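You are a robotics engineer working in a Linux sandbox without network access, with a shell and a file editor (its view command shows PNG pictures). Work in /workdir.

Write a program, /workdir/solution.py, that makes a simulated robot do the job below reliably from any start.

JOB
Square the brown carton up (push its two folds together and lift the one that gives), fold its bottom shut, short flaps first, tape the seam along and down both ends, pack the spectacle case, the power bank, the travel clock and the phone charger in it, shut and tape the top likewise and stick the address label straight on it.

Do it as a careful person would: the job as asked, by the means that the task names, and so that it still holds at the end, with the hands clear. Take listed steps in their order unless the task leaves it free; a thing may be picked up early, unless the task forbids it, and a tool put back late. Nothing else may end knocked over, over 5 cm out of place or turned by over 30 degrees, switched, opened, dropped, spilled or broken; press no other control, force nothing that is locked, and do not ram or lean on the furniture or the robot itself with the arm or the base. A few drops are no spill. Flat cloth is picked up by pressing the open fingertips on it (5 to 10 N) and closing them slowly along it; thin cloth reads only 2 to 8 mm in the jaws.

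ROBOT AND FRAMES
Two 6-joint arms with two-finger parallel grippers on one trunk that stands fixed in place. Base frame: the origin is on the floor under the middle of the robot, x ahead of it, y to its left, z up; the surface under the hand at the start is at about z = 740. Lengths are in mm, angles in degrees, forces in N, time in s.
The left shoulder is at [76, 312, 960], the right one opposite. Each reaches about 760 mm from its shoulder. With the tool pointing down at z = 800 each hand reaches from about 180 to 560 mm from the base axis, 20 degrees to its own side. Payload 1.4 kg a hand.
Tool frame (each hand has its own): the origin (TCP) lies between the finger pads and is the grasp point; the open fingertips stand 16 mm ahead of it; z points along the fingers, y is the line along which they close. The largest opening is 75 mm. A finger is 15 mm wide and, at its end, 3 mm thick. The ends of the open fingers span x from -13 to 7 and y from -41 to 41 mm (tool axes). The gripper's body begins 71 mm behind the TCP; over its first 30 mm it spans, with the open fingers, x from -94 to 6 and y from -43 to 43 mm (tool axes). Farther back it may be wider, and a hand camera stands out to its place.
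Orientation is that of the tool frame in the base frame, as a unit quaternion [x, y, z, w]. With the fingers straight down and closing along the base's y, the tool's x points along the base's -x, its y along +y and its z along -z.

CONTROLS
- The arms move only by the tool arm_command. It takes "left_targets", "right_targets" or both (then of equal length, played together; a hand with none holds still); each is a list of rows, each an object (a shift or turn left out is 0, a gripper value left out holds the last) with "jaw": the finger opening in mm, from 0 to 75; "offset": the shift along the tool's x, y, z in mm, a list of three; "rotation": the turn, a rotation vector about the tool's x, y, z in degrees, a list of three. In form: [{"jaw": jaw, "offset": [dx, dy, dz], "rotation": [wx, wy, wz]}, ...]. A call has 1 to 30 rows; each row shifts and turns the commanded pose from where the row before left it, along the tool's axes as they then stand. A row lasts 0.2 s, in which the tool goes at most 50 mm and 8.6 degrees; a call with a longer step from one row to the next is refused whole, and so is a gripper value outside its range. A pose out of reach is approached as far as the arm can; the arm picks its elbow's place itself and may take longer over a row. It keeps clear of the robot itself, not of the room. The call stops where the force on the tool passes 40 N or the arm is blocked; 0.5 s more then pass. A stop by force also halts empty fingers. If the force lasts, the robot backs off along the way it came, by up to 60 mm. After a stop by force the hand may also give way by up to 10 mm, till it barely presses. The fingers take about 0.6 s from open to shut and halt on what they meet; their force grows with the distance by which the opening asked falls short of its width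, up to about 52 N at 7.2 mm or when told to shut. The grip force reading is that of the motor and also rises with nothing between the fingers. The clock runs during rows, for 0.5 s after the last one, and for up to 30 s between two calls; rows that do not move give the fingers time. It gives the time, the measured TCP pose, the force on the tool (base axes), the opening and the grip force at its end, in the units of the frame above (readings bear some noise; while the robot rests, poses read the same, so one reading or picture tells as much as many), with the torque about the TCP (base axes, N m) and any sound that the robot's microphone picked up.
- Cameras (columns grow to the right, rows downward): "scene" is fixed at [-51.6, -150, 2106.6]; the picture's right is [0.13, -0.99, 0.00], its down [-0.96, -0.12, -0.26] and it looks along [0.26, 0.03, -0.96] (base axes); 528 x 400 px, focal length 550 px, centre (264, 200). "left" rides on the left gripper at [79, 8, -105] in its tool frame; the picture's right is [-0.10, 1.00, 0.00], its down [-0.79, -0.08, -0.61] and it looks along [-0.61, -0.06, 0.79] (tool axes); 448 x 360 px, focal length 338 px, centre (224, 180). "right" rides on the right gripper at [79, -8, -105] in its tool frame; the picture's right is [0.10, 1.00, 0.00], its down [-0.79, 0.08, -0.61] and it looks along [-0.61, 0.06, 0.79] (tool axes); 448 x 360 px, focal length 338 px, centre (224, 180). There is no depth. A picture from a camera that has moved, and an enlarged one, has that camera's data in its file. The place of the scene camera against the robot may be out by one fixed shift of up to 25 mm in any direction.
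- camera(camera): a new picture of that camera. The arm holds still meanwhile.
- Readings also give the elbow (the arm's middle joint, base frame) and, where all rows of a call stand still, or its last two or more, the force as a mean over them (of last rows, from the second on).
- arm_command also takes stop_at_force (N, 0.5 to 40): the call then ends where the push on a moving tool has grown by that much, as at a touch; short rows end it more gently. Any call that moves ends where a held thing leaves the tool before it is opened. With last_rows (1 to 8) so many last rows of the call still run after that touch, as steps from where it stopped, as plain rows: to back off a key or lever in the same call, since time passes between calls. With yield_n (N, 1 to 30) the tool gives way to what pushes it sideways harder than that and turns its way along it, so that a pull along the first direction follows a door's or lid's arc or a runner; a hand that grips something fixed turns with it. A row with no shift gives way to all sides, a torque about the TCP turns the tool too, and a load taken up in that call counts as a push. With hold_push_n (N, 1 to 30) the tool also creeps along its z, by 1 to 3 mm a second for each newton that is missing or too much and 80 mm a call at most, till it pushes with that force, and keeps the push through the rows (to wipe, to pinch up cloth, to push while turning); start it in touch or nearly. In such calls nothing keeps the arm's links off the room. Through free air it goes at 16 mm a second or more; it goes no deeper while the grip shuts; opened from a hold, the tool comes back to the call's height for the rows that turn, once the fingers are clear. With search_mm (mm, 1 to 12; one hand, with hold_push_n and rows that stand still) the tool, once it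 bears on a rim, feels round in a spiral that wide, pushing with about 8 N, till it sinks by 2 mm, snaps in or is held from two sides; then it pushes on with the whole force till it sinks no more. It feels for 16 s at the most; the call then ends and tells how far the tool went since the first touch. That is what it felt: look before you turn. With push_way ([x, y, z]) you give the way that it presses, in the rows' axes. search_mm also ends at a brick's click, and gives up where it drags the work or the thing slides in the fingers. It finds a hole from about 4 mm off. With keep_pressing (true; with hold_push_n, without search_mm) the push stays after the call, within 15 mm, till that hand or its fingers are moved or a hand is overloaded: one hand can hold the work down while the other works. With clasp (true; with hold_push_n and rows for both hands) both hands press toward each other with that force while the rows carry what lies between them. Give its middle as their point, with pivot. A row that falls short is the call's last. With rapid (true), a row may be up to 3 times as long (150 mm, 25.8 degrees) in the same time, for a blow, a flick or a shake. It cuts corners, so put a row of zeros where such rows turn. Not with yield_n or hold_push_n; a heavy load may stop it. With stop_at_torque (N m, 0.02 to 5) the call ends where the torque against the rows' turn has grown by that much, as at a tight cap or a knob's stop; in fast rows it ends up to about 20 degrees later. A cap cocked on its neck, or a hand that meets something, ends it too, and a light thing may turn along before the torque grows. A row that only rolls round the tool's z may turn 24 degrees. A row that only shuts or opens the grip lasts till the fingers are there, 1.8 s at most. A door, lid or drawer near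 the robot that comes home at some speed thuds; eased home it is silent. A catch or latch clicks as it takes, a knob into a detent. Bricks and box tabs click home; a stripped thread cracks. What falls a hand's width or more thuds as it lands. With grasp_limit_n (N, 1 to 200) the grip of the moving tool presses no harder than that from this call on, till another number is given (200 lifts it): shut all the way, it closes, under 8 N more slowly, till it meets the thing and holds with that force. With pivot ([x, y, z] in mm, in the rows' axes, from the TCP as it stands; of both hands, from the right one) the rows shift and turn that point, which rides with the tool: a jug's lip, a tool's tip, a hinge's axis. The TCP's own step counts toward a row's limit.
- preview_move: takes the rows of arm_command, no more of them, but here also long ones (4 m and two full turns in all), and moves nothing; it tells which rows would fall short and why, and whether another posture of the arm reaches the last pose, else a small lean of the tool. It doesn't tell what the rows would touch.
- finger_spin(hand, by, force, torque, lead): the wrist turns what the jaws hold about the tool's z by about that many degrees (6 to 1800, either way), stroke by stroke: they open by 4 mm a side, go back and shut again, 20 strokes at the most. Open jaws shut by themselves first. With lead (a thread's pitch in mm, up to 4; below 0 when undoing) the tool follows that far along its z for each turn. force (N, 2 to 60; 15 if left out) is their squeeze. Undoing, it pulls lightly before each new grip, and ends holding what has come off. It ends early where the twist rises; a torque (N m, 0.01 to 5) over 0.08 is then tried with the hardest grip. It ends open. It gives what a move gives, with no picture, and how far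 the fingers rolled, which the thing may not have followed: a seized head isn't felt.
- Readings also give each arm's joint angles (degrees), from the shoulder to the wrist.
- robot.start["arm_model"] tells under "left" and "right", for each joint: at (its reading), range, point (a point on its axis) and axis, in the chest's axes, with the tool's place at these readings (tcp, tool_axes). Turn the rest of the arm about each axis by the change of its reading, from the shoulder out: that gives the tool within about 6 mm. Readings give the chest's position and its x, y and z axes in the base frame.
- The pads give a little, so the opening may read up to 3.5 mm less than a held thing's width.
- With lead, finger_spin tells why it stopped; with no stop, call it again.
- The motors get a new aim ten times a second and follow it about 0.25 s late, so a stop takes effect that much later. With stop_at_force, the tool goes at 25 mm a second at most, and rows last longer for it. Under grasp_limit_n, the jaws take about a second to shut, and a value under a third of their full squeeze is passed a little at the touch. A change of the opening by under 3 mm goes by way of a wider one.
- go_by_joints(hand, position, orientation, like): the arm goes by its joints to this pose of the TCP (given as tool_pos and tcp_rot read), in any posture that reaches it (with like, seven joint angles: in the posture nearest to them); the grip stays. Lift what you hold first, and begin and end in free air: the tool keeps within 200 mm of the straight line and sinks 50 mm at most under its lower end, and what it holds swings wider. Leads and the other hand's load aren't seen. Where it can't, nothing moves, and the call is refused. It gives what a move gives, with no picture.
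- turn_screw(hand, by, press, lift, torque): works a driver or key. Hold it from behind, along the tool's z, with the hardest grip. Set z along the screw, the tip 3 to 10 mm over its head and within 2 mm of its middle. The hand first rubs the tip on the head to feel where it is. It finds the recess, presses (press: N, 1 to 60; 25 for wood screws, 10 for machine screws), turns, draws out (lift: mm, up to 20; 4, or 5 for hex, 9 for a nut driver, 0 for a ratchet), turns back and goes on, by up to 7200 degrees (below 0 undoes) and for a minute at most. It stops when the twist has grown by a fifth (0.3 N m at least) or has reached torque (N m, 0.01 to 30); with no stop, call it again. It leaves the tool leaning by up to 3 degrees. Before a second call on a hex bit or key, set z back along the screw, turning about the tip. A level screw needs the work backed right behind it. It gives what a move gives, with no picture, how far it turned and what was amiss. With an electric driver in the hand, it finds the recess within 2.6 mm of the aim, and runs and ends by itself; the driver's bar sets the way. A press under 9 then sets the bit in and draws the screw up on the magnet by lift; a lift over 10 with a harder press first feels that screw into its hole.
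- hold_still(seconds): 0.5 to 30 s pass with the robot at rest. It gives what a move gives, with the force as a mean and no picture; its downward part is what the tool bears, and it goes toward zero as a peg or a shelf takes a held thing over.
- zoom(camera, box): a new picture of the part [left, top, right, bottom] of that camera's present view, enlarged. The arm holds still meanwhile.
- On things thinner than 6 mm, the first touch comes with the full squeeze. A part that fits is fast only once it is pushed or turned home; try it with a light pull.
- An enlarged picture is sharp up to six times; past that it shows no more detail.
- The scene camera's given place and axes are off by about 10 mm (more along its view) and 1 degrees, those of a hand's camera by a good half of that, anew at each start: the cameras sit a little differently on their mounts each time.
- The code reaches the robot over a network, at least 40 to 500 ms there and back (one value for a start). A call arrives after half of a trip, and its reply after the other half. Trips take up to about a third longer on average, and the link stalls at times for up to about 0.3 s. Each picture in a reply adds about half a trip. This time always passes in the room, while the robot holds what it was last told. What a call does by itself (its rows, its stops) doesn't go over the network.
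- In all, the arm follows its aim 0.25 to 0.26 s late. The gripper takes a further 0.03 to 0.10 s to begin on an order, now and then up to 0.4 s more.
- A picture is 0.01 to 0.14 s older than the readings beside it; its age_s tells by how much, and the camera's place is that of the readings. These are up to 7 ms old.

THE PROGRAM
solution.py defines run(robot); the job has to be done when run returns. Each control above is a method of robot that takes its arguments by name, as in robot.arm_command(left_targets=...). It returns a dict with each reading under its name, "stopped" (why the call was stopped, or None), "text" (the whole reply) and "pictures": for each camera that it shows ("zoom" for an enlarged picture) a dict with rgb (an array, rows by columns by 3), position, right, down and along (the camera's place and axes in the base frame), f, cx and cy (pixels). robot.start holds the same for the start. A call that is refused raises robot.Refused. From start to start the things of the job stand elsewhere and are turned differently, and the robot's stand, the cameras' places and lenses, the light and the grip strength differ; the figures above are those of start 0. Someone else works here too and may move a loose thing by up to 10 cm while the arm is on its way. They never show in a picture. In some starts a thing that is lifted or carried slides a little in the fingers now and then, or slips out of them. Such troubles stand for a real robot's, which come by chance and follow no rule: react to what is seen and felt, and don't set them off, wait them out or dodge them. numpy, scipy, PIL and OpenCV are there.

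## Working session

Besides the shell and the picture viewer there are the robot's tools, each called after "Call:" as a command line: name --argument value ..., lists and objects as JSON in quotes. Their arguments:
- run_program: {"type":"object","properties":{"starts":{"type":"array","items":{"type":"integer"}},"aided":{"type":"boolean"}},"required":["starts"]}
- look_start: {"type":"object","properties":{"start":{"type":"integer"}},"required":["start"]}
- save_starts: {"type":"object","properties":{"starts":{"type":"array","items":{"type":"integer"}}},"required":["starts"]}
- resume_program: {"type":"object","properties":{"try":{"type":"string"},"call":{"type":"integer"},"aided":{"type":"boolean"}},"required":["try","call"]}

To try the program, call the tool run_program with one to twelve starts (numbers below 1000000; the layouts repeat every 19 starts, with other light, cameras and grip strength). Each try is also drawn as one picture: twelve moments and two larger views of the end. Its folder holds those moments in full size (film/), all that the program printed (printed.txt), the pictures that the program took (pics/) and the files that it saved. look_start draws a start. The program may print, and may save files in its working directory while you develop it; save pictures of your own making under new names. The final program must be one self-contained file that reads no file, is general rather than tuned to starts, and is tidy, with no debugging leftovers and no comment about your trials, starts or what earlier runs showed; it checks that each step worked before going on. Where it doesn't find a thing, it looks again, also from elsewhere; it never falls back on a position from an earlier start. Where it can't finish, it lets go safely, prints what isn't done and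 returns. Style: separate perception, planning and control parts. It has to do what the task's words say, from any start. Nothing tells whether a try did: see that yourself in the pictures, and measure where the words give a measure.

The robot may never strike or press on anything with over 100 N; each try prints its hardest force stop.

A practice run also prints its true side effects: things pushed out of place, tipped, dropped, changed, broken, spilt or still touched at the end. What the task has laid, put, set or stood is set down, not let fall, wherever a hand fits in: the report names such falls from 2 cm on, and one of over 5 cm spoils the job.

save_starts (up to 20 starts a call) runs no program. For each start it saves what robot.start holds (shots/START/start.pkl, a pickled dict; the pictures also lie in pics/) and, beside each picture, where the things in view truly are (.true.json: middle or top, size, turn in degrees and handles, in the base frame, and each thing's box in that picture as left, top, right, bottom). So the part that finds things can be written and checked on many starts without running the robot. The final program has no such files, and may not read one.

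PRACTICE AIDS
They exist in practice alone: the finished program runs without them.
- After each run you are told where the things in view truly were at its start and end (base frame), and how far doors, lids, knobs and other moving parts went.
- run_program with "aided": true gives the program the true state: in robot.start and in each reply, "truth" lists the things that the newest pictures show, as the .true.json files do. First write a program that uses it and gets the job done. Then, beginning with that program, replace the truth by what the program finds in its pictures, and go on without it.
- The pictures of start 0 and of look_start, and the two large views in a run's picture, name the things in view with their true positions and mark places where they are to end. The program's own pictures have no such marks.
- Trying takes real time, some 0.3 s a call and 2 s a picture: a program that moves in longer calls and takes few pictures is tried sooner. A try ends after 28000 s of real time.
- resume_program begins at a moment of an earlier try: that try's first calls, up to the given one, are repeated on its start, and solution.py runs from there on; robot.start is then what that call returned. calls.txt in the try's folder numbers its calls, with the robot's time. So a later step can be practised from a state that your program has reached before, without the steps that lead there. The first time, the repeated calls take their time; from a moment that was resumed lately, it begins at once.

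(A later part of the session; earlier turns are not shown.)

```bash
cd /workdir && ls && wc -l src/*.py && cat build.sh && cat dev/harness.py
```

```text
build.sh
dev
pics
runs
shots
solution.py
src
start0
states
v
  163 src/10_geometry.py
  172 src/20_robot.py
  129 src/30_things.py
  173 src/40_views.py
  185 src/45_finding.py
  158 src/50_planning.py
   90 src/55_movements.py
  191 src/60_control.py
  195 src/65_handling.py
  183 src/70_job.py
 1639 total
#!/bin/bash
# build.sh "dict(stop=3)"  -> development build;  build.sh final -> the finished file
cd /workdir
if [ "$1" = final ]; then cat src/*.py | grep -v -E '^\s*(dbg|keep)\(' > solution.py
else (echo "import os; os.environ['OMP_NUM_THREADS']=os.environ['OPENBLAS_NUM_THREADS']='1'"; cat src/*.py; sed "s|__CFG__|${1:-dict()}|" dev/harness.py; cat dev/patch.py 2>/dev/null) > solution.py; cp solution.py dev/sol.py; fi
python3 -c "import ast;ast.parse(open('solution.py').read())"

# ---- development harness (not part of the final file) ----
import os, pickle, time, sys, traceback, hashlib, json, io
np.set_printoptions(precision=1, suppress=True, linewidth=200)
cv2.setNumThreads(1)
CFG = __CFG__
class _H: n = 0; truth = {}; log = None; last = None; t0 = time.time(); k = 0
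def _f(a): return '%.1f' % a if isinstance(a, (float, np.floating)) else '{' + ' '.join(f'{k}={_f(v)}' for k, v in a.items()) + '}' if isinstance(a, dict) else str(a)
def dbg(*a): print('#', _H.n, *map(_f, a), file=_H.log, flush=True)
class _P(pickle.Pickler):
    def persistent_id(s, o):
        if isinstance(o, _Spy): return '@robot'
        if isinstance(o, type) and globals().get(o.__name__) is o and o.__module__ == __name__: return o.__name__
class _U(pickle.Unpickler):
    def persistent_load(s, k): return getattr(_H, 'spy', None) if k == '@robot' else globals()[k]
def _dump(o, f):
    with open(f, 'wb') as g: _P(g).dump(o)
def _load(f): return _U(open(f, 'rb')).load()
def keep(name, data):
    _H.k += 1; _dump((data, _H.truth), f'k_{_H.n:04d}_{name}.pkl')
def _key(r): return hashlib.md5(repr([round(r['clock'], 0) * 0, r['left_joint angles'], r['right_joint angles']]).encode()).hexdigest()[:12]
def T(name): return _H.truth.get(name)
def tr(*names):
    o = []
    for k, t in _H.truth.items():
        if 'now' in t and abs(t['now']) > 2.5 and not names: o.append(''.join(w[0] for w in k.split()) + ':%.0f' % t['now'] + '?' * (t['n'] < _H.n))
        if k in names or (k == 'brown carton' and not names): o.append('%s %d,%d,%d y%d t%d' % (k[-6:], *t['centre'], t['yaw'], t['tilt']) + '?' * (t['n'] < _H.n))
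    return ' '.join(sorted(o))
def vs_truth(th, pose):
    t = T(th.name) or T('red ' + th.name)
    if pose is None: return 'none'
    p = place(pose, (-141.5, 51, 0) if 'gun' in th.name else (0, 0, 0))[:2]; o = '%.0f,%.0f/%.0f' % (*p, heading(pose))
    return o + (' err %.1f,%.1f/%.1f' % (*(p - t['centre'][:2]), wrap(heading(pose) - t['yaw'] - 90 * ('gun' not in th.name), th.symmetry)) if t else '')
def carton_vs_truth(c):
    o = '%.0f,%.0f/%.1f c%.1f f%s' % (c.x, c.y, c.yaw, c.corner, np.round(c.flaps).astype(int)); t = T('brown carton')
    if not t: return o
    e = min((c.wall(k)[0][:3, 3] - t['centre'] for k in (0, 1)), key=norm)
    return o + ' err %s | %s' % (e, tr())
class _Spy:
    def __init__(s, r): s._r = r; s.start = r.start; s.Refused = r.Refused; s._see(r.start)
    def _see(s, r):
        for t in r.get('truth') or []: _H.truth[t['name'].replace('brown carton ', '')] = dict(t, n=_H.n)
        if 'left_tool_pos' in r: _H.last = r
    def __getattr__(s, name):
        def call(**kw):
            try: r = getattr(s._r, name)(**kw)
            except s.Refused as e: dbg('REFUSED', name, e); raise
            _H.n += 1; s._see(r)
            ex = ' | '.join(l for l in r['text'].split('\n') if not l.startswith(('left_', 'right_', 'chest', 'clock', 'left joints', 'right joints', 'stops so far')))
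            if name not in ('camera', 'zoom', 'preview_move'): print(_H.n, name[:3], ' '.join(f"{h[0]}{np.round(r[h+'_tool_pos']).astype(int).tolist()} w{r[h+'_width']:.0f}".replace(', ', ',') for h in ('left', 'right') if h + '_targets' in kw or kw.get('hand') == h), tr(), '!! ' + ex if ex else '', file=_H.log, flush=True)
            return r
        return call
def run(robot):
    _H.log = open('log.txt', 'w'); _H.spy = spy = _Spy(robot); first = 0
    if robot.start['clock'] > 0:
        f = CFG.get('state') or f'/workdir/states/{_key(robot.start)}.pkl'
        job, first, _H.n, _H.truth = _load(f); spy._see(robot.start); job.driver._take(robot.start)
    else: job = Job(spy)
    if 'patch' in globals(): patch(job)
    for k, (name, step) in list(enumerate(job.steps()))[first:CFG.get('stop')]:
        dbg('STEP', k, name)
        try: job.attempt(step) if CFG.get('retry') else step()
        except Exception as e:
            dbg(traceback.format_exc()); print('FAIL', k, name, _H.n, repr(e)[:200]); break
        job.driver.wait(0.5); job.views = []
        _dump((job, k + 1, _H.n, _H.truth), f'/workdir/states/{_key(_H.last)}.pkl'); _dump((job, k + 1, _H.n, _H.truth), f'state_{k + 1}.pkl')
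        print(f'{k + 1}@{_H.n}', end=' '); dbg('DONE', k, 'clock', _H.last['clock'], 'real', time.time() - _H.t0, 'cpu', time.process_time())
    print('real', round(time.time() - _H.t0), 'cpu', round(time.process_time()))
```

```bash
cd /workdir && cat src/0*.py src/10_geometry.py src/20_robot.py src/30_things.py
```

```text
"""Squares up a flat carton, shuts and tapes its bottom, packs it, shuts and tapes its top and labels it.

The parts, in order: geometry, models of the robot and the things, perception, planning, control, the job.
Lengths are in mm, angles in degrees, forces in N. A pose is a 4 x 4 matrix in the base frame.
"""
from dataclasses import dataclass, field, replace
from itertools import combinations, product

import cv2
import numpy as np
from numpy.linalg import inv, norm
from scipy.sparse.csgraph import dijkstra
from scipy.spatial.distance import cdist
from scipy.spatial.transform import Rotation


class Setback(Exception):
    """A step did not work out."""


# ======================================================================================================
# GEOMETRY
# ======================================================================================================

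def vec(*values):
    return np.array(values, float)


def unit(v):
    return np.asarray(v, float) / np.maximum(norm(v, axis=-1, keepdims=True), 1e-9)


def shift(x=0.0, y=0.0, z=0.0):
    pose = np.eye(4)
    pose[:3, 3] = x, y, z
    return pose


def turn(axis, degrees):
    """Rotation about a coordinate axis; an array of angles gives an array of poses."""
    angle = np.radians(degrees)
    i, j = (axis + 1) % 3, (axis + 2) % 3
    pose = np.zeros(np.shape(angle) + (4, 4))
    pose[..., axis, axis] = pose[..., 3, 3] = 1
    pose[..., i, i] = pose[..., j, j] = np.cos(angle)
    pose[..., j, i] = np.sin(angle)
    pose[..., i, j] = -np.sin(angle)
    return pose


def rx(degrees):
    return turn(0, degrees)


def ry(degrees):
    return turn(1, degrees)


def rz(degrees):
    return turn(2, degrees)


def sin(degrees):
    return np.sin(np.radians(degrees))


def cos(degrees):
    return np.cos(np.radians(degrees))


def atan2(y, x):
    return np.degrees(np.arctan2(y, x))


def wrap(degrees, period=360):
    return (degrees + period / 2) % period - period / 2


def spin(rotation_vector):
    pose = np.eye(4)
    pose[:3, :3] = Rotation.from_rotvec(rotation_vector, degrees=True).as_matrix()
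    return pose


def spin_of(pose):
    return Rotation.from_matrix(pose[:3, :3]).as_rotvec(degrees=True)


def heading(pose):
    return atan2(pose[1, 0], pose[0, 0])


def place(pose, points):
    """Points given in a pose's frame, in the base frame."""
    return np.asarray(points, float) @ pose[:3, :3].T + pose[:3, 3]


def along(pose, x=0.0, y=0.0, z=0.0):
    """A vector given in a pose's axes, in the base axes."""
    return pose[:3, :3] @ vec(x, y, z)


def apart(a, b):
    """Distance and angle between two poses."""
    return norm(a[:3, 3] - b[:3, 3]), norm(spin_of(inv(a) @ b))


def blend(a, b, share, pivot=(0, 0, 0)):
    """The pose part of the way from a to b, with the pivot going straight."""
    pose = a @ spin(share * spin_of(inv(a) @ b))
    pose[:3, 3] += (1 - share) * place(a, pivot) + share * place(b, pivot) - place(pose, pivot)
    return pose


def facing(origin, z, x):
    """Poses at origin with their z along z and their x as near to x as can be."""
    z = unit(z)
    y = unit(np.cross(z, x))
    pose = np.zeros(z.shape[:-1] + (4, 4))
    pose[..., :3, :] = np.stack([np.cross(y, z), y, z, np.broadcast_to(origin, z.shape)], axis=-1)
    pose[..., 3, 3] = 1
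    return pose


def descend(cost, start, spread, trials, rng, enough=-np.inf):
    """Searches for a low cost by random steps that grow smaller; returns the values and their cost."""
    best, least = start, cost(start)
    for step in np.geomspace(1, 0.06, trials):
        if least < enough:
            break
        trial = best + step * spread * rng.normal(size=len(start))
        best, least = min((best, least), (trial, cost(trial)), key=lambda pair: pair[1])
    return best, least


def robust_fit(residuals, start, spread, scales):
    """Gauss-Newton steps that heed outliers less and less. `residuals` gives the errors and their weights."""
    values = start
    for scale in scales:
        errors, weights = residuals(values)
        slopes = np.column_stack([residuals(values + step)[0] - errors for step in 1e-3 * np.eye(len(start))]) / 1e-3
        weights = weights / (1 + (errors / scale) ** 2 / 2) ** 2 / max(scale / 2, 1) ** 2
        values = values - np.linalg.solve(slopes.T * weights @ slopes + np.diag(spread ** -2),
                                          slopes.T @ (weights * errors) + (values - start) / spread ** 2)
    return values


CUBE = np.array(list(product((-1, 1), repeat=3)), float)


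@dataclass
class Box:
    pose: np.ndarray
    half: np.ndarray

    def corners(self):
        return place(self.pose, CUBE * self.half)

    def distance(self, points):
        beyond = np.abs((points - self.pose[:3, 3]) @ self.pose[:3, :3]) - self.half
        return norm(np.maximum(beyond, 0), axis=-1) + np.minimum(beyond.max(axis=-1), 0)


# ======================================================================================================
# MODEL OF THE ROBOT
# ======================================================================================================

TABLE = 740.0
DOWN = ry(180)                          # tool straight down, closing along the base's y
TIP = vec(2, 0, 16)                     # the end of the shut fingers, in the tool frame
OPEN = 75.0
FLANGE = ry(90) @ shift(44, 0, 166.3)   # from the last joint to the tool
UPPER_ARM, FOREARM, FOREARM_RISE, WRIST_LINK = 264.0, 245.0, 60.0, 74.0
JOINT_RANGE = np.array([[-148, -88, 24, -88, 2, -118], [173, 118, 175, 88, 178, 118]], float)
STIFFNESS = np.radians([80, 80, 80, 10, 10, 10])        # N m for each degree that a joint lags its command
FRICTION = vec(0.3, 0.83, 0.48, 0.35, 0.42, 0.42)       # degrees of lag before a joint moves
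FLEX = vec(0, 0.03, 0.03, 0.2, 0.2, 0)                  # degrees for each N m, unseen by the motors
PLAY = vec(0.15, 0.15, 0.15, 0.15, 0.15, 0)             # degrees, taken up on the side of the load
LINK_WEIGHTS = ((1, (0, 0, 132), 12.2), (2, (122, 0, 30), 8.3), (3, (37, 0, 0), 4.5),
                (4, (0, 0, 0), 3.4), (5, (85, 0, 0), 7.4))
ROBOT_BODY = [Box(shift(-50, 0, 871), vec(200, 450, 22)), Box(shift(0, 0, 1150), vec(70, 70, 260)),
              Box(shift(10, 0, 1450), vec(100, 150, 110))]


def link_frames(side, joints):
    """The frames of the six joints and of the tool; side is 1 for the left arm and -1 for the right."""
    q = np.moveaxis(np.asarray(joints, float), -1, 0)
    frames = [shift(60, 300 * side, 960) @ rz(-side * q[0])]
    for step in (shift(20) @ ry(q[1]), shift(z=UPPER_ARM) @ ry(q[2] - 90),
                 shift(FOREARM, 0, FOREARM_RISE) @ ry(q[3]), shift(WRIST_LINK) @ rz(side * (q[4] - 90)),
                 rx(-side * q[5]), FLANGE):
        frames.append(frames[-1] @ step)
    return frames


def joints_for(side, tool):
    """Inverse kinematics. A pose beyond reach comes out with the elbow past its range."""
    hand = shift(-60, -300 * side, -960) @ tool @ inv(FLANGE)
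    azimuth = atan2(hand[..., 1, 3], hand[..., 0, 3])
    hand = rz(-azimuth) @ hand
    swing = np.degrees(np.arcsin(np.clip(hand[..., 1, 0], -1, 1)))
    pitch = wrap(atan2(-hand[..., 2, 0], hand[..., 0, 0]) - 60) + 60
    rolled = rz(-swing) @ ry(-pitch) @ hand
    out = hand[..., 0, 3] - 20 - WRIST_LINK * cos(pitch)
    up = hand[..., 2, 3] + WRIST_LINK * sin(pitch)
    lower = np.hypot(FOREARM, FOREARM_RISE)
    stretch = (out ** 2 + up ** 2 - UPPER_ARM ** 2 - lower ** 2) / (2 * UPPER_ARM * lower)
    bend = np.degrees(np.arccos(np.clip(stretch, -1, 1))) - 60 * np.maximum(stretch - 1, 0)
    shoulder = atan2(out, up) - atan2(lower * sin(bend), UPPER_ARM + lower * cos(bend))
    elbow = bend + atan2(FOREARM_RISE, FOREARM)
    return np.stack([-side * azimuth, shoulder, elbow, pitch - shoulder - elbow + 90, 90 + side * swing,
                     -side * atan2(rolled[..., 2, 1], rolled[..., 1, 1])], axis=-1)


def levers(side, frames, point):
    """The torque on each joint for a unit force at a point along each base axis (6 x 3, in m)."""
    axes = [sign * frame[..., :3, column] for frame, column, sign
            in zip(frames, (2, 1, 1, 1, 2, 0), (-side, 1, 1, 1, side, -side))]
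    arms = [point - frame[..., :3, 3] for frame in frames[:6]]
    return np.cross(np.stack(axes, axis=-2), np.stack(arms, axis=-2)) / 1000


def gravity_torques(side, joints):
    frames = link_frames(side, joints)
    return sum(-weight * levers(side, frames, place(frames[link], centre))[:, 2] * (np.arange(6) <= link)
               for link, centre, weight in LINK_WEIGHTS)


def sag(side, joints, effort=0.0):
    """How far the links lie from the motors' readings, under their weight and the motors' further effort."""
    torques = gravity_torques(side, joints) - effort
    return FLEX * torques + PLAY * np.tanh(torques / 0.05)


def hand_spheres(side, jaw):
    """Spheres (x, y, z, radius) in the tool frame that fill the hand, from the fingertips back."""
    fingers = [(x, sign * (jaw / 2 + out), z, radius) for x, z, out, radius
               in ((2, 11, 1, 5), (-3, -2, 1, 9), (-6, -18, 2, 13), (-25, -28, 3, 13), (-8, -42, 5, 16),
                   (-38, -45, 5, 18), (-70, -52, 4, 18)) for sign in (-1, 1)]
    body = [(x, y, -69, 17) for x in (-78, -44, -10) for y in (-27, 0, 27)]
    wrist = [(-44, 0, -100, 31), (-44, 0, -130, 31), (-44, 0, -166, 38)]
    camera = [(0, 0, -115, 15), (35, 0, -115, 15), (75, 8 * side, -112, 22)]
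    return np.array(fingers + body + wrist + camera, float)


UPPER_ARM_SPHERES = np.array([(0, 0, z, 40) for z in np.linspace(UPPER_ARM, 0, 7)])
FOREARM_SPHERES = np.array([(x, 0, FOREARM_RISE, radius) for x, radius
                            in zip(np.linspace(24, FOREARM, 7), (48, 48, 40, 36, 36, 36, 43))])
WRIST_SPHERES = np.array([(40, 0, 55, 33), (WRIST_LINK, 0, 62, 39)], float)


@dataclass
class Load:
    """What a hand carries, in the tool frame."""
    spheres: np.ndarray = field(default_factory=lambda: np.zeros((0, 4)))
    weight: float = 0.0
    centre: tuple = (0, 0, 0)


@dataclass
class Aim:
    """Where a tool is to be, with which opening, and the force that its point `at` is to exert."""
    pose: np.ndarray
    jaw: float = None
    force: tuple = (0, 0, 0)
    at: tuple = tuple(TIP)

    def moved(self, by):
        return replace(self, pose=shift(*by) @ self.pose)

    def pressing(self, force):
        return replace(self, force=force)

    def towards(self, other, share):
        force = (1 - share) * vec(*self.force) + share * vec(*other.force)
        return replace(other, pose=blend(self.pose, other.pose, share, other.at), force=force)


class Arm:
    """One arm: its calibration and its present state. Joint angles are the true ones unless called `read`."""

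    def __init__(self, name, side):
        self.name, self.side = name, side
        self.offsets = np.zeros(6)      # true joint angles less their readings
        self.base = np.eye(4)           # true place of the arm against its drawing
        self.camera = np.eye(4)         # the hand camera in the tool frame
        self.table_tint = np.zeros(3)   # the colour in which that camera sees the table
        self.load = Load()
        self.read = np.zeros(6)
        self.effort = np.zeros(6)       # torques asked for beyond the arm's own weight
        self.width = OPEN

    @property
    def joints(self):
        return self.read + self.offsets + sag(self.side, self.read, self.effort)

    @property
    def pose(self):
        return self.tool(self.joints)

    @property
    def tip(self):
        return place(self.pose, TIP)

    def tool(self, joints):
        return self.base @ link_frames(self.side, joints)[-1]

    def solve(self, pose):
        return joints_for(self.side, inv(self.base) @ pose)

    def margin(self, joints):
        """Degrees left to the nearest joint limit."""
        read = joints - self.offsets
        return np.minimum(read - JOINT_RANGE[0], JOINT_RANGE[1] - read).min(axis=-1)

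    def levers(self, joints, point):
        frames = link_frames(self.side, joints)
        return levers(self.side, frames, (frames[-1] @ vec(*point, 1))[..., :3])

    def effort_for(self, joints, force, at):
        """The torques that bear the load and exert a force at a point of the tool."""
        pushing = np.einsum('...ij,...j->...i', self.levers(joints, at), np.asarray(force, float))
        return pushing + self.levers(joints, self.load.centre)[..., 2] * self.load.weight

    def spheres(self, joints, jaw=None):
        """Centres and radii of the spheres that fill the hand, its load, the wrist, forearm and upper arm."""
        frames = link_frames(self.side, joints)
        hand = np.vstack([hand_spheres(self.side, self.width if jaw is None else jaw), self.load.spheres])
        parts = ((frames[6], hand), (frames[3], WRIST_SPHERES), (frames[2], FOREARM_SPHERES),
                 (frames[1], UPPER_ARM_SPHERES))
        centres = [own[:, :3] @ np.swapaxes(frame[..., :3, :3], -1, -2) + frame[..., None, :3, 3]
                   for frame, own in parts]
        return np.concatenate(centres, axis=-2) + self.base[:3, 3], np.concatenate([own[:, 3] for _, own in parts])


# ======================================================================================================
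# MODELS OF THE THINGS
# ======================================================================================================

def rounded_block(length, width, low, high, radius, bevel=0.0, centre=(0, 0)):
    """The corners of a block with rounded upright edges and a bevelled top and bottom."""
    angles = np.arange(0, 360, 22.5) + 11.25
    rim = np.column_stack([cos(angles), sin(angles)])
    core = np.sign(rim) * (vec(length, width) / 2 - radius) + centre
    layers = {(low, bevel), (low + bevel, 0), (high - bevel, 0), (high, bevel)}
    return np.vstack([np.column_stack([core + (radius - inset) * 1.01 * rim, np.full(len(rim), z)])
                      for z, inset in layers])


class Thing:
    """A rigid thing on the table. Its frame is on the table top, with x along its length."""

    def __init__(self, name, colours, parts, symmetry=180):
        self.name, self.colours, self.parts, self.symmetry = name, colours, parts, symmetry
        self.pose = None
        self.low, self.high = np.vstack(parts).min(axis=0), np.vstack(parts).max(axis=0)
        self.size = self.high - self.low

    def solids(self, pose=None):
        return [place(self.pose if pose is None else pose, part) for part in self.parts]

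    def boxes(self, pose=None):
        return [Box((self.pose if pose is None else pose) @ shift(*(part.min(axis=0) + part.max(axis=0)) / 2),
                    np.ptp(part, axis=0) / 2) for part in self.parts]


def on_table(x, y, yaw=0.0):
    return shift(x, y, TABLE) @ rz(yaw)


def goods():
    """The things to pack, in the order in which they go in."""
    return [Thing('spectacle case', ('wine',), [rounded_block(135, 52, 0, 34, 18, 7)]),
            Thing('power bank', ('blue',), [rounded_block(92, 52, 0, 23, 6, 2)]),
            Thing('travel clock', ('green',), [rounded_block(54, 54, 0, 26, 8, 2)], 90),
            Thing('phone charger', ('white',), [rounded_block(48, 42, 0, 28, 5, 2)])]


def feeder():
    return Thing('label feeder', ('black',), [rounded_block(118, 120, 0, 73, 5)], 90)


class Gun(Thing):
    """The tape gun, which lies on its side. Its frame is under the roller, with x from the handle to the roller."""

    MIDDLE = 29.0       # the height of its middle plane as it lies
    ROLLER_RADIUS = 12.0
    ROLL = (-106, 60)
    WEIGHT, MASS_CENTRE = 3.7, (-125, 48, MIDDLE)
    SPHERES = vec(0, 0, MIDDLE, 0) + ([(0, 0, z, 13) for z in (-15, 0, 15)] + [(-35, 15, 0, 26), (-160, 65, -20, 15)]
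                                      + [(-106 + 27 * cos(a), 60 + 27 * sin(a), 0, 32) for a in range(0, 360, 60)]
                                      + [(x, 30, 0, 17) for x in range(-170, -296, -22)])

    def __init__(self):
        hub = rounded_block(74, 74, 55, 56, 37, centre=self.ROLL)
        handle = place(shift(-230, 29.5) @ rz(2.2), rounded_block(130, 24, 13, 45, 5, 4))
        super().__init__('tape gun', ('red',), [hub, handle], 360)

    def boxes(self, pose=None):
        pose = self.pose if pose is None else pose
        roll = [Box(pose @ shift(*self.ROLL, 28) @ rz(angle), vec(52, 22, 28)) for angle in range(0, 180, 45)]
        return roll + [Box(pose @ shift(-25, 10, 28), vec(38, 23, 28)), super().boxes(pose)[1]]


LENGTH, WIDTH, CARD = 220.0, 150.0, 3.4         # inside the carton, and the thickness of its card
LONG_WALL, SHORT_WALL, FLAP, TUBE = 101.0, 93.0, 75.0, 252.0
NEAR, FAR, LEFT, RIGHT = range(4)


@dataclass
class Carton:
    """The carton. Its frame is in the middle of its walls, with y along it and z towards the end being worked on."""
    x: float
    y: float
    yaw: float = 0.0
    corner: float = 2.0             # the angle between its walls, 90 when square
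    flaps: tuple = (0, 0, 0, 0)     # how far the near, far, left and right flap of that end are folded in
    lying: bool = True              # that end is towards the robot; else it is up
    other_end_shut: bool = False
    name = 'carton'

    @property
    def pose(self):
        standing = LONG_WALL / 2 + CARD if self.other_end_shut else TUBE / 2
        height = CARD + WIDTH / 2 * sin(self.corner) if self.lying else standing
        return on_table(self.x, self.y, self.yaw) @ shift(z=height) @ ry(-90 * self.lying)

    @property
    def top(self):
        """The frame in the middle of the shut end's outer face."""
        return self.pose @ shift(z=LONG_WALL / 2 + CARD / 2)

    def wall(self, which):
        """A wall's frame, with x pointing out and z as the carton's, and the wall's length and height."""
        across = vec(sin(self.corner), -cos(self.corner), 0) * WIDTH / 2
        if which in (NEAR, FAR):
            return self.pose @ rz(180 * (which == NEAR)) @ shift(*across) @ shift(CARD / 2), LENGTH, LONG_WALL
        end = rz(180 * (which == RIGHT)) @ shift(y=LENGTH / 2) @ rz(self.corner) @ shift(CARD / 2)
        return self.pose @ end, WIDTH, SHORT_WALL

    def flap(self, which, angle):
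        """A flap's frame in the middle of its hinge, with z along the flap and x out of its outer face."""
        wall, _, height = self.wall(which)
        return wall @ shift(z=height / 2) @ ry(-angle)

    def wall_boxes(self):
        """The walls, with the flaps of the other end while these stand open."""
        below = CARD if self.other_end_shut else FLAP
        return [Box(wall @ shift(z=-below / 2), vec(CARD, length + CARD, height + below) / 2)
                for wall, length, height in map(self.wall, range(4))]

    def flap_boxes(self):
        return [Box(self.flap(which, angle) @ shift(z=FLAP / 2), vec(CARD, self.wall(which)[1] - CARD, FLAP) / 2)
                for which, angle in enumerate(self.flaps)]

    def boxes(self):
        return self.wall_boxes() + self.flap_boxes()

    def solids(self):
        flaps = [box.corners() for box in self.flap_boxes()]
        body = [box.corners() for box in self.wall_boxes()]
        return [np.vstack(body + flaps)] if np.ptp(self.flaps) < 8 else [np.vstack(body)] + flaps

cat: 'src/0*.py': No such file or directory
```

```bash
cd /workdir && cat src/40_views.py src/45_finding.py
```

```text
# ======================================================================================================
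# PERCEPTION
# ======================================================================================================

FINGER_OUTLINE = ((7, 16), (-3, 16), (-15, 0), (-45, -30), (-94, -45), (-94, -60), (7, -60))


def grown(mask, pixels):
    disc = cv2.getStructuringElement(cv2.MORPH_ELLIPSE, (2 * pixels + 1,) * 2)
    return cv2.dilate(mask.astype(np.uint8), disc) > 0


class View:
    """A hand camera's picture with the camera's true pose and the part of it that the robot hides."""

    def __init__(self, picture, arm, other):
        self.rgb = np.array(picture['rgb'], np.uint8)
        self.focal, self.centre = picture['f'], vec(picture['cx'], picture['cy']) - 0.5
        self.arm = arm
        self.joints_less_offsets = arm.joints - arm.offsets
        self.pose = self._kinds = None
        self.locate()
        self.hidden = self._robot_mask(arm, other)

    def locate(self):
        """Works out the camera's pose by the arm's present calibration."""
        self.pose = self.arm.tool(self.joints_less_offsets + self.arm.offsets) @ self.arm.camera

    def local(self, points):
        return (points - self.pose[:3, 3]) @ self.pose[:3, :3]

    def pixels(self, points):
        local = self.local(points)
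        return self.centre + self.focal * local[..., :2] / np.maximum(local[..., 2:], 15)

    def bearings(self, pixels):
        flat = (np.asarray(pixels, float) - self.centre) / self.focal
        return unit(np.concatenate([flat, np.ones_like(flat[..., :1])], axis=-1))

    def at_height(self, pixels, z):
        rays = self.bearings(pixels) @ self.pose[:3, :3].T
        return self.pose[:3, 3] + rays * (z - self.pose[2, 3]) / np.minimum(rays[..., 2:], -0.05)

    def shows(self, points):
        """Which points lie in the part of the picture that the robot leaves free."""
        free = sampled((~self.hidden).astype(np.uint8), self.pixels(points).reshape(1, -1, 2))
        return (free.reshape(points.shape[:-1]) > 0) & (self.local(points)[..., 2] > 50)

    def coloured(self, colours):
        """The mask of the pixels that have one of the named colours."""
        if self._kinds is None:
            tint = tints(cv2.GaussianBlur(self.rgb.astype(np.float32), (0, 0), 0.9)) - self.arm.table_tint
            nearest = np.argmin([(tint[..., 0] - a) ** 2 + (tint[..., 1] - b) ** 2 for a, b in COLOURS.values()], axis=0)
            neutral = np.abs(tint[..., :2] - COLOURS['white']).max(axis=-1) < 0.17
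            self._kinds = np.where(neutral & (tint[..., 2] < -0.62), len(COLOURS), nearest).astype(np.uint8)
        return np.isin([*COLOURS, 'black'], colours)[self._kinds]

    def covered(self, solids):
        """The mask of the pixels on which convex solids, each given by its corners, are seen."""
        mask = np.zeros(self.rgb.shape[:2], np.uint8)
        for corners in solids:
            if self.local(corners)[:, 2].max() > 15:
                cv2.fillConvexPoly(mask, cv2.convexHull(np.round(self.pixels(corners)).astype(np.int32)), 1)
        return mask > 0

    def _robot_mask(self, arm, other):
        solids = [place(arm.pose, [(x, sign * (arm.width / 2 + out * (8 - 0.3 * z)), z)
                                   for x, z in FINGER_OUTLINE for out in (0, 1)]) for sign in (-1, 1)]
        solids.append(Box(arm.pose @ shift(-44, 0, -69), vec(50, 48, 11)).corners())
        ball = unit(np.vstack([CUBE, np.eye(3), -np.eye(3)]))
        solids += [centre + 1.25 * radius * ball for centre, radius in zip(*other.spheres(other.joints))]
        return grown(self.covered(solids), 5)


def matched_features(views):
    """Features seen in two views: the numbers of the views and the bearings in each."""
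    sift = cv2.SIFT_create(700, contrastThreshold=0.015, enable_precise_upscale=True)
    found = {}
    for number, view in enumerate(views):
        free = (~grown(view.hidden, 18)).astype(np.uint8)
        keys, codes = sift.detectAndCompute(cv2.cvtColor(view.rgb, cv2.COLOR_RGB2GRAY), free)
        if len(keys) >= 15:
            found[number] = view.bearings([key.pt for key in keys]), np.sqrt(codes / codes.sum(1, keepdims=True))
    matches = [np.zeros((0, 8))]
    for i, j in combinations(found, 2):
        unlike = 1 - found[i][1] @ found[j][1].T
        best_two = np.partition(unlike, 1, axis=1)
        distinct = best_two[:, 0] < 0.56 * best_two[:, 1]
        a, b = found[i][0][distinct], found[j][0][unlike.argmin(axis=1)[distinct]]
        if len(np.unique(b, axis=0)) < 15:
            continue
        _, fitting = cv2.findEssentialMat(a[:, :2] / a[:, 2:], b[:, :2] / b[:, 2:], np.eye(3), cv2.RANSAC,
                                          0.995, 1.2 / views[i].focal, 200)
        if fitting is not None and fitting.sum() >= 15:
            matches.append(np.column_stack([np.full((len(a), 2), (i, j)), a, b])[fitting[:, 0] > 0])
    matches = np.vstack(matches)
    return matches[:, 0].astype(int), matches[:, 1].astype(int), matches[:, 2:5], matches[:, 5:]


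def sight_lines(views, matches):
    """For each match: the first camera's place, the way to the second, and the two rays."""
    i, j, a, b = matches
    poses = np.array([view.pose for view in views])
    return (poses[i, :3, 3], poses[j, :3, 3] - poses[i, :3, 3],
            np.einsum('nij,nj->ni', poses[i, :3, :3], a), np.einsum('nij,nj->ni', poses[j, :3, :3], b))


def misses(views, matches):
    """By how many pixels the two rays of each match pass one another."""
    _, between, u, v = sight_lines(views, matches)
    across_u, across_v = np.cross(between, u), np.cross(between, v)
    spread = np.sqrt((across_u ** 2 + across_v ** 2).sum(axis=1) + 1e-6)
    return views[0].focal * (across_u * v).sum(axis=1) / spread


def feature_points(views, matches, tolerance):
    """The places of the features whose rays meet within so many pixels and at a useful angle."""
    origin, between, u, v = sight_lines(views, matches)
    across = np.cross(u, v)
    size = (across ** 2).sum(axis=1) + 1e-9
    reach = (np.cross(between, v) * across).sum(axis=1) / size
    good = (size > 0.06) & (reach > 100) & (reach < 1000) & (np.abs(misses(views, matches)) < tolerance)
    return (origin + u * reach[:, None])[good]


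class Calibration:
    """Finds each arm's joint offsets, camera mount and base shift from features seen in many postures."""

    SPREAD = vec(0.4, 0.5, 0.5, 2, 2, 2, 6, 3, 6, 0.5, 0.5, 0.5, 3, 3, 3)

    def __init__(self, arms):
        self.arms = arms
        self.mounts = [arm.camera for arm in arms]
        # The readings are taken as about right with the tool straight down in the middle of its range.
        self.middles = [joints_for(arm.side, shift(400, 200 * arm.side, 800) @ DOWN) for arm in arms]
        self.sags = [sag(arm.side, middle) for arm, middle in zip(arms, self.middles)]

    def _misses(self, values, views, matches):
        for arm, own, mount, middle, sagged in zip(self.arms, values.reshape(len(self.arms), -1), self.mounts,
                                                   self.middles, self.sags):
            arm.offsets = own[:6]
            arm.camera = shift(*(mount[:3, 3] + own[6:9])) @ spin(own[9:12]) @ shift(*-mount[:3, 3]) @ mount
            read, true = link_frames(arm.side, [middle, middle + own[:6] + sagged])[-1][:, :3, 3]
            arm.base = shift(*(own[12:] + read - true))
        for view in views:
            view.locate()
        return misses(views, matches)

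    def fit(self, views, matches):
        """Sets the arms and the views to the best values; returns the median miss in pixels."""
        spread = np.tile(self.SPREAD, len(self.arms))
        best = robust_fit(lambda values: (self._misses(values, views, matches), 0.4), 0 * spread, spread,
                          (25, 10, 4, 2, 1, 0.7, 0.7, 0.7))
        dbg('values', best)
        return np.median(np.abs(self._misses(best, views, matches)))


def find_leaflet(points, tolerance, rng):
    """The printed board that stands behind the work, as a box through the feature points on it."""
    points = points[(points[:, 2] > TABLE + 20) & (points[:, 2] < TABLE + 400) & (points[:, 0] > 300)]
    if len(points) < 30:
        return None
    design = np.column_stack([np.ones(len(points)), points[:, 1:]])
    trials = [np.linalg.lstsq(design[rows], points[rows, 0], rcond=None)[0]
              for rows in rng.integers(len(points), size=(200, 3))]
    on = max((np.abs(design @ plane - points[:, 0]) < tolerance for plane in trials), key=np.sum)
    plane = np.linalg.lstsq(design[on], points[on, 0], rcond=None)[0]
    pose = facing(points[on].mean(axis=0), vec(-1, *plane[1:]), (0, 0, 1))
    low, high = np.percentile(place(inv(pose), points[on]), (0.2, 99.8), axis=0)
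    low[0] = (TABLE - pose[2, 3]) / pose[2, 0]
    return Box(pose @ shift(*(low + high)[:2] / 2), vec(*(high - low)[:2] / 2 + (15, 45), 2))


# Colours as (log red/green, log blue/green) less those of the table top, which takes out each camera's cast.
COLOURS = {'table': (0, 0), 'shade': (0.035, -0.07), 'grey': (-0.05, 0.07), 'white': (-0.11, 0.2),
           'card': (0.105, -0.125), 'orange': (0.25, -0.55), 'red': (0.95, 0.02), 'wine': (0.62, 0.3),
           'blue': (-0.55, 0.62), 'green': (-0.55, -0.18), 'dark wood': (0.38, 0.05)}


def tints(rgb):
    """Log red/green, log blue/green and log brightness."""
    logs = np.log(np.asarray(rgb, np.float32) + 4)
    return np.stack([logs[..., 0] - logs[..., 1], logs[..., 2] - logs[..., 1], logs[..., 1]], axis=-1)


def sampled(image, pixels):
    return cv2.remap(image, *np.moveaxis(pixels.astype(np.float32), -1, 0), cv2.INTER_LINEAR)


def table_grid(step=10):
    return np.stack(np.meshgrid(np.arange(100, 800, step), np.arange(-950, 550, step), TABLE, indexing='ij'),
                    axis=-1)[:, :, 0]


def table_tint(views):
    """The colour of the table top in one camera's views: that of the brighter part of what lies at its height."""
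    grid = table_grid()[20:45, 30:115]
    seen = np.vstack([tints(sampled(view.rgb, view.pixels(grid)))[view.shows(grid)] for view in views])
    warm = seen[seen[:, 0] - seen[:, 1] > np.percentile(seen[:, 0] - seen[:, 1], 20)]
    return np.median(warm[warm[:, 2] > np.percentile(warm[:, 2], 75)], axis=0)


def filled(mask):
    """The mask with each of its patches made convex."""
    solid = np.zeros(mask.shape, np.uint8)
    for contour in cv2.findContours(mask.astype(np.uint8), cv2.RETR_EXTERNAL, cv2.CHAIN_APPROX_SIMPLE)[0]:
        cv2.fillConvexPoly(solid, cv2.convexHull(contour), 1)
    return solid > 0


class Silhouette:
    """The part of a view that has certain colours, with points along its edge and their outward normals."""

    COARSE = 4

    def __init__(self, view, colours, behind=()):
        self.view = view
        self.hidden = view.hidden | grown(view.covered(behind), 4)
        mask = view.coloured(colours) & ~self.hidden
        mask = ~grown(~grown(~grown(~mask, 1), 3), 2)
        self.mask = mask if 'card' in colours else filled(mask)
        votes = (2.0 * self.mask - 1) * ~self.hidden
        self.votes = cv2.resize(votes, None, fx=1 / self.COARSE, fy=1 / self.COARSE, interpolation=cv2.INTER_AREA)
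        self.points, self.normals = self._edge(grown(mask, 2) & ~grown(self.hidden, 4))

    def _edge(self, usable):
        usable[:4] = usable[-4:] = usable[:, :4] = usable[:, -4:] = False
        rows, columns = np.nonzero(self.mask & grown(~self.mask, 1) & usable)
        rows, columns = rows[(rows + columns // 2) % 2 == 0], columns[(rows + columns // 2) % 2 == 0]
        slopes = np.gradient(cv2.GaussianBlur(self.mask.astype(np.float32), (0, 0), 2.5))
        normals = -unit(np.column_stack([slopes[1][rows, columns], slopes[0][rows, columns]]))
        points = np.column_stack([columns, rows]).astype(float)
        if len(points):
            steps = np.arange(-3.5, 4, 0.5)
            across = sampled(self.view.rgb.astype(np.float32), points[:, None] + steps[:, None] * normals[:, None])
            change = norm(across[:, 2:] - across[:, :-2], axis=2) ** 4 + 1e-6
            points += normals * (change @ steps[1:-1] / change.sum(axis=1))[:, None]
        return points, normals

    def blobs(self, height, area):
        """Where, at a height, the patches lie that are not much smaller or larger than an area."""
        _, _, stats, centres = cv2.connectedComponentsWithStats(self.mask.astype(np.uint8))
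        places = self.view.at_height(centres[1:], height)
        sizes = stats[1:, cv2.CC_STAT_AREA] * (self.view.local(places)[:, 2] / self.view.focal) ** 2
        return places[(sizes > 0.25 * area) & (sizes < 2.5 * area), :2]

    def overlap(self, solids):
        """The area of the solids' picture that has the colours, less that which has not."""
        canvas = np.zeros(self.votes.shape, np.uint8)
        for corners in solids:
            pixels = (self.view.pixels(corners) + 0.5) / self.COARSE - 0.5
            cv2.fillConvexPoly(canvas, cv2.convexHull(np.round(16 * pixels).astype(np.int32)), 1, shift=4)
        return self.votes[canvas > 0].sum()

    def offsets(self, solids):
        """How far each edge point lies outside the solids' outline in mm, and whether it faces the same way."""
        offsets, alike = np.full(len(self.points), np.inf), np.zeros(len(self.points), bool)
        for corners in solids:
            pixels = self.view.pixels(corners)
            hull = pixels[cv2.convexHull(pixels.astype(np.float32), returnPoints=False)[:, 0]]
            normals = unit((np.roll(hull, -1, axis=0) - hull) @ [[0, -1], [1, 0]])
            outside = self.points @ normals.T - (hull * normals).sum(axis=1)
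            own = outside.max(axis=1)
            alike = np.where(own < offsets, (normals[outside.argmax(axis=1)] * self.normals).sum(axis=1) > 0.8, alike)
            offsets = np.minimum(offsets, own)
        return offsets * norm(self.view.local(solids[0].mean(axis=0))) / self.view.focal, alike

    def tally(self, solids):
        """Counts of pixels: coloured and all within the solids' picture, then the same in a band round it."""
        inside = self.view.covered(solids)
        band = grown(inside, 9) & ~grown(inside, 2)
        return [(part & ~self.hidden & kind).sum() for part in (inside, band) for kind in (self.mask, True)]


def match_quality(silhouettes, solids):
    """1 where the solids just cover the coloured patches, 0 or less where they have nothing to do with them."""
    coloured, inside, spilt, band = np.sum([silhouette.tally(solids) for silhouette in silhouettes], axis=0)
    return coloured / (inside + 100) - spilt / (band + 20)


def fit_outline(silhouettes, solids_for, start, spread, scales=(8, 5, 3, 2, 1.5, 1.5)):
    """The values, near a start, for which the outline of the solids lies on the silhouettes' edges."""
    def residuals(values):
        solids = solids_for(values)
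        offsets, alike = map(np.concatenate, zip(*[silhouette.offsets(solids) for silhouette in silhouettes]))
        return offsets, 0.1 * alike
    return robust_fit(residuals, vec(*start), vec(*spread), scales)


def find_thing(thing, views, behind=(), where=None):
    """The pose of a thing and how well it matches. `where` tells the places at which it may be."""
    silhouettes = [Silhouette(view, thing.colours, behind) for view in views]
    main = thing.parts[0]
    spots = np.vstack([silhouette.blobs(TABLE + main[:, 2].mean(), np.ptp(main, axis=0)[:2].prod())
                       for silhouette in silhouettes])
    spots = [spot for number, spot in enumerate(spots)
             if (where is None or where(spot)) and not (norm(spots[:number] - spot, axis=1) < 8).any()]

    def pose_for(values):
        return on_table(*values) @ shift(*-main.mean(axis=0)[:2])

    def solids_for(values):
        return thing.solids(pose_for(values))

    best = None, 0.0
    for spot in spots:
        seeing = [one for one in silhouettes if one.view.shows(solids_for((*spot, 0))[0]).mean() > 0.25]
        if seeing:
            start = max(((*spot, yaw) for yaw in range(0, thing.symmetry, 10)),
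                        key=lambda values: sum(one.overlap(solids_for(values)) for one in seeing))
            for quarter in (0, 90)[:1 + (thing.size[0] < 1.3 * thing.size[1] and thing.symmetry > 90)]:
                values = fit_outline(seeing, solids_for, start + vec(0, 0, quarter), (30, 30, 30))
                quality = match_quality(seeing, solids_for(values))
                if quality > best[1]:
                    best = pose_for(values), quality
    return best


def find_carton(expected, views, loose=(), roam=60):
    """The carton near where it is expected, and how well it matches. `loose` gives the spread of further values:
    the angle between its walls, then those of its flaps."""
    silhouettes = [Silhouette(view, ('card', 'tape')) for view in views]
    start = vec(expected.x, expected.y, expected.yaw, expected.corner, *expected.flaps)

    def carton_for(values):
        x, y, yaw, corner, *flaps = np.r_[values, start[len(values):]]
        return replace(expected, x=x, y=y, yaw=yaw, corner=corner, flaps=tuple(flaps))

    shape = carton_for((0, 0, 0)).solids()

    def mismatch(values):
        solids = [place(shift(*values[:2]) @ rz(values[2]), corners) for corners in shape]
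        return -sum(silhouette.overlap(solids) for silhouette in silhouettes)

    rough, _ = descend(mismatch, start[:3], vec(roam, roam, roam / 5), 250, np.random.default_rng(0))
    results = []
    for first in (start[:3], rough):
        values = fit_outline(silhouettes, lambda values: carton_for(values).solids(),
                             np.r_[first, start[3:3 + len(loose)]], (30, 30, 10, *loose), (14, 10, 7, 5, 3, 2, 1.5, 1.5))
        results.append((carton_for(values), match_quality(silhouettes, carton_for(values).solids())))
    return max(results, key=lambda result: result[1])


class TableTop:
    """Where the table top is, as a convex outline round the places at which it was seen."""

    def __init__(self, views, back):
        grid = table_grid()
        votes = sum((sampled(view.coloured(('table', 'shade')).astype(np.float32), view.pixels(grid)) - 0.6)
                    * view.shows(grid) for view in views)
        seen = grown(~grown(votes <= 0, 3), 3) & (grid[..., 0] < back)
        self.outline = cv2.convexHull(grid[seen][:, :2].astype(np.float32))

    def room(self, points):
        """How far the outermost of some points is inside the table's edge."""
        return min(cv2.pointPolygonTest(self.outline, (float(x), float(y)), True) for x, y, *_ in points)
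```

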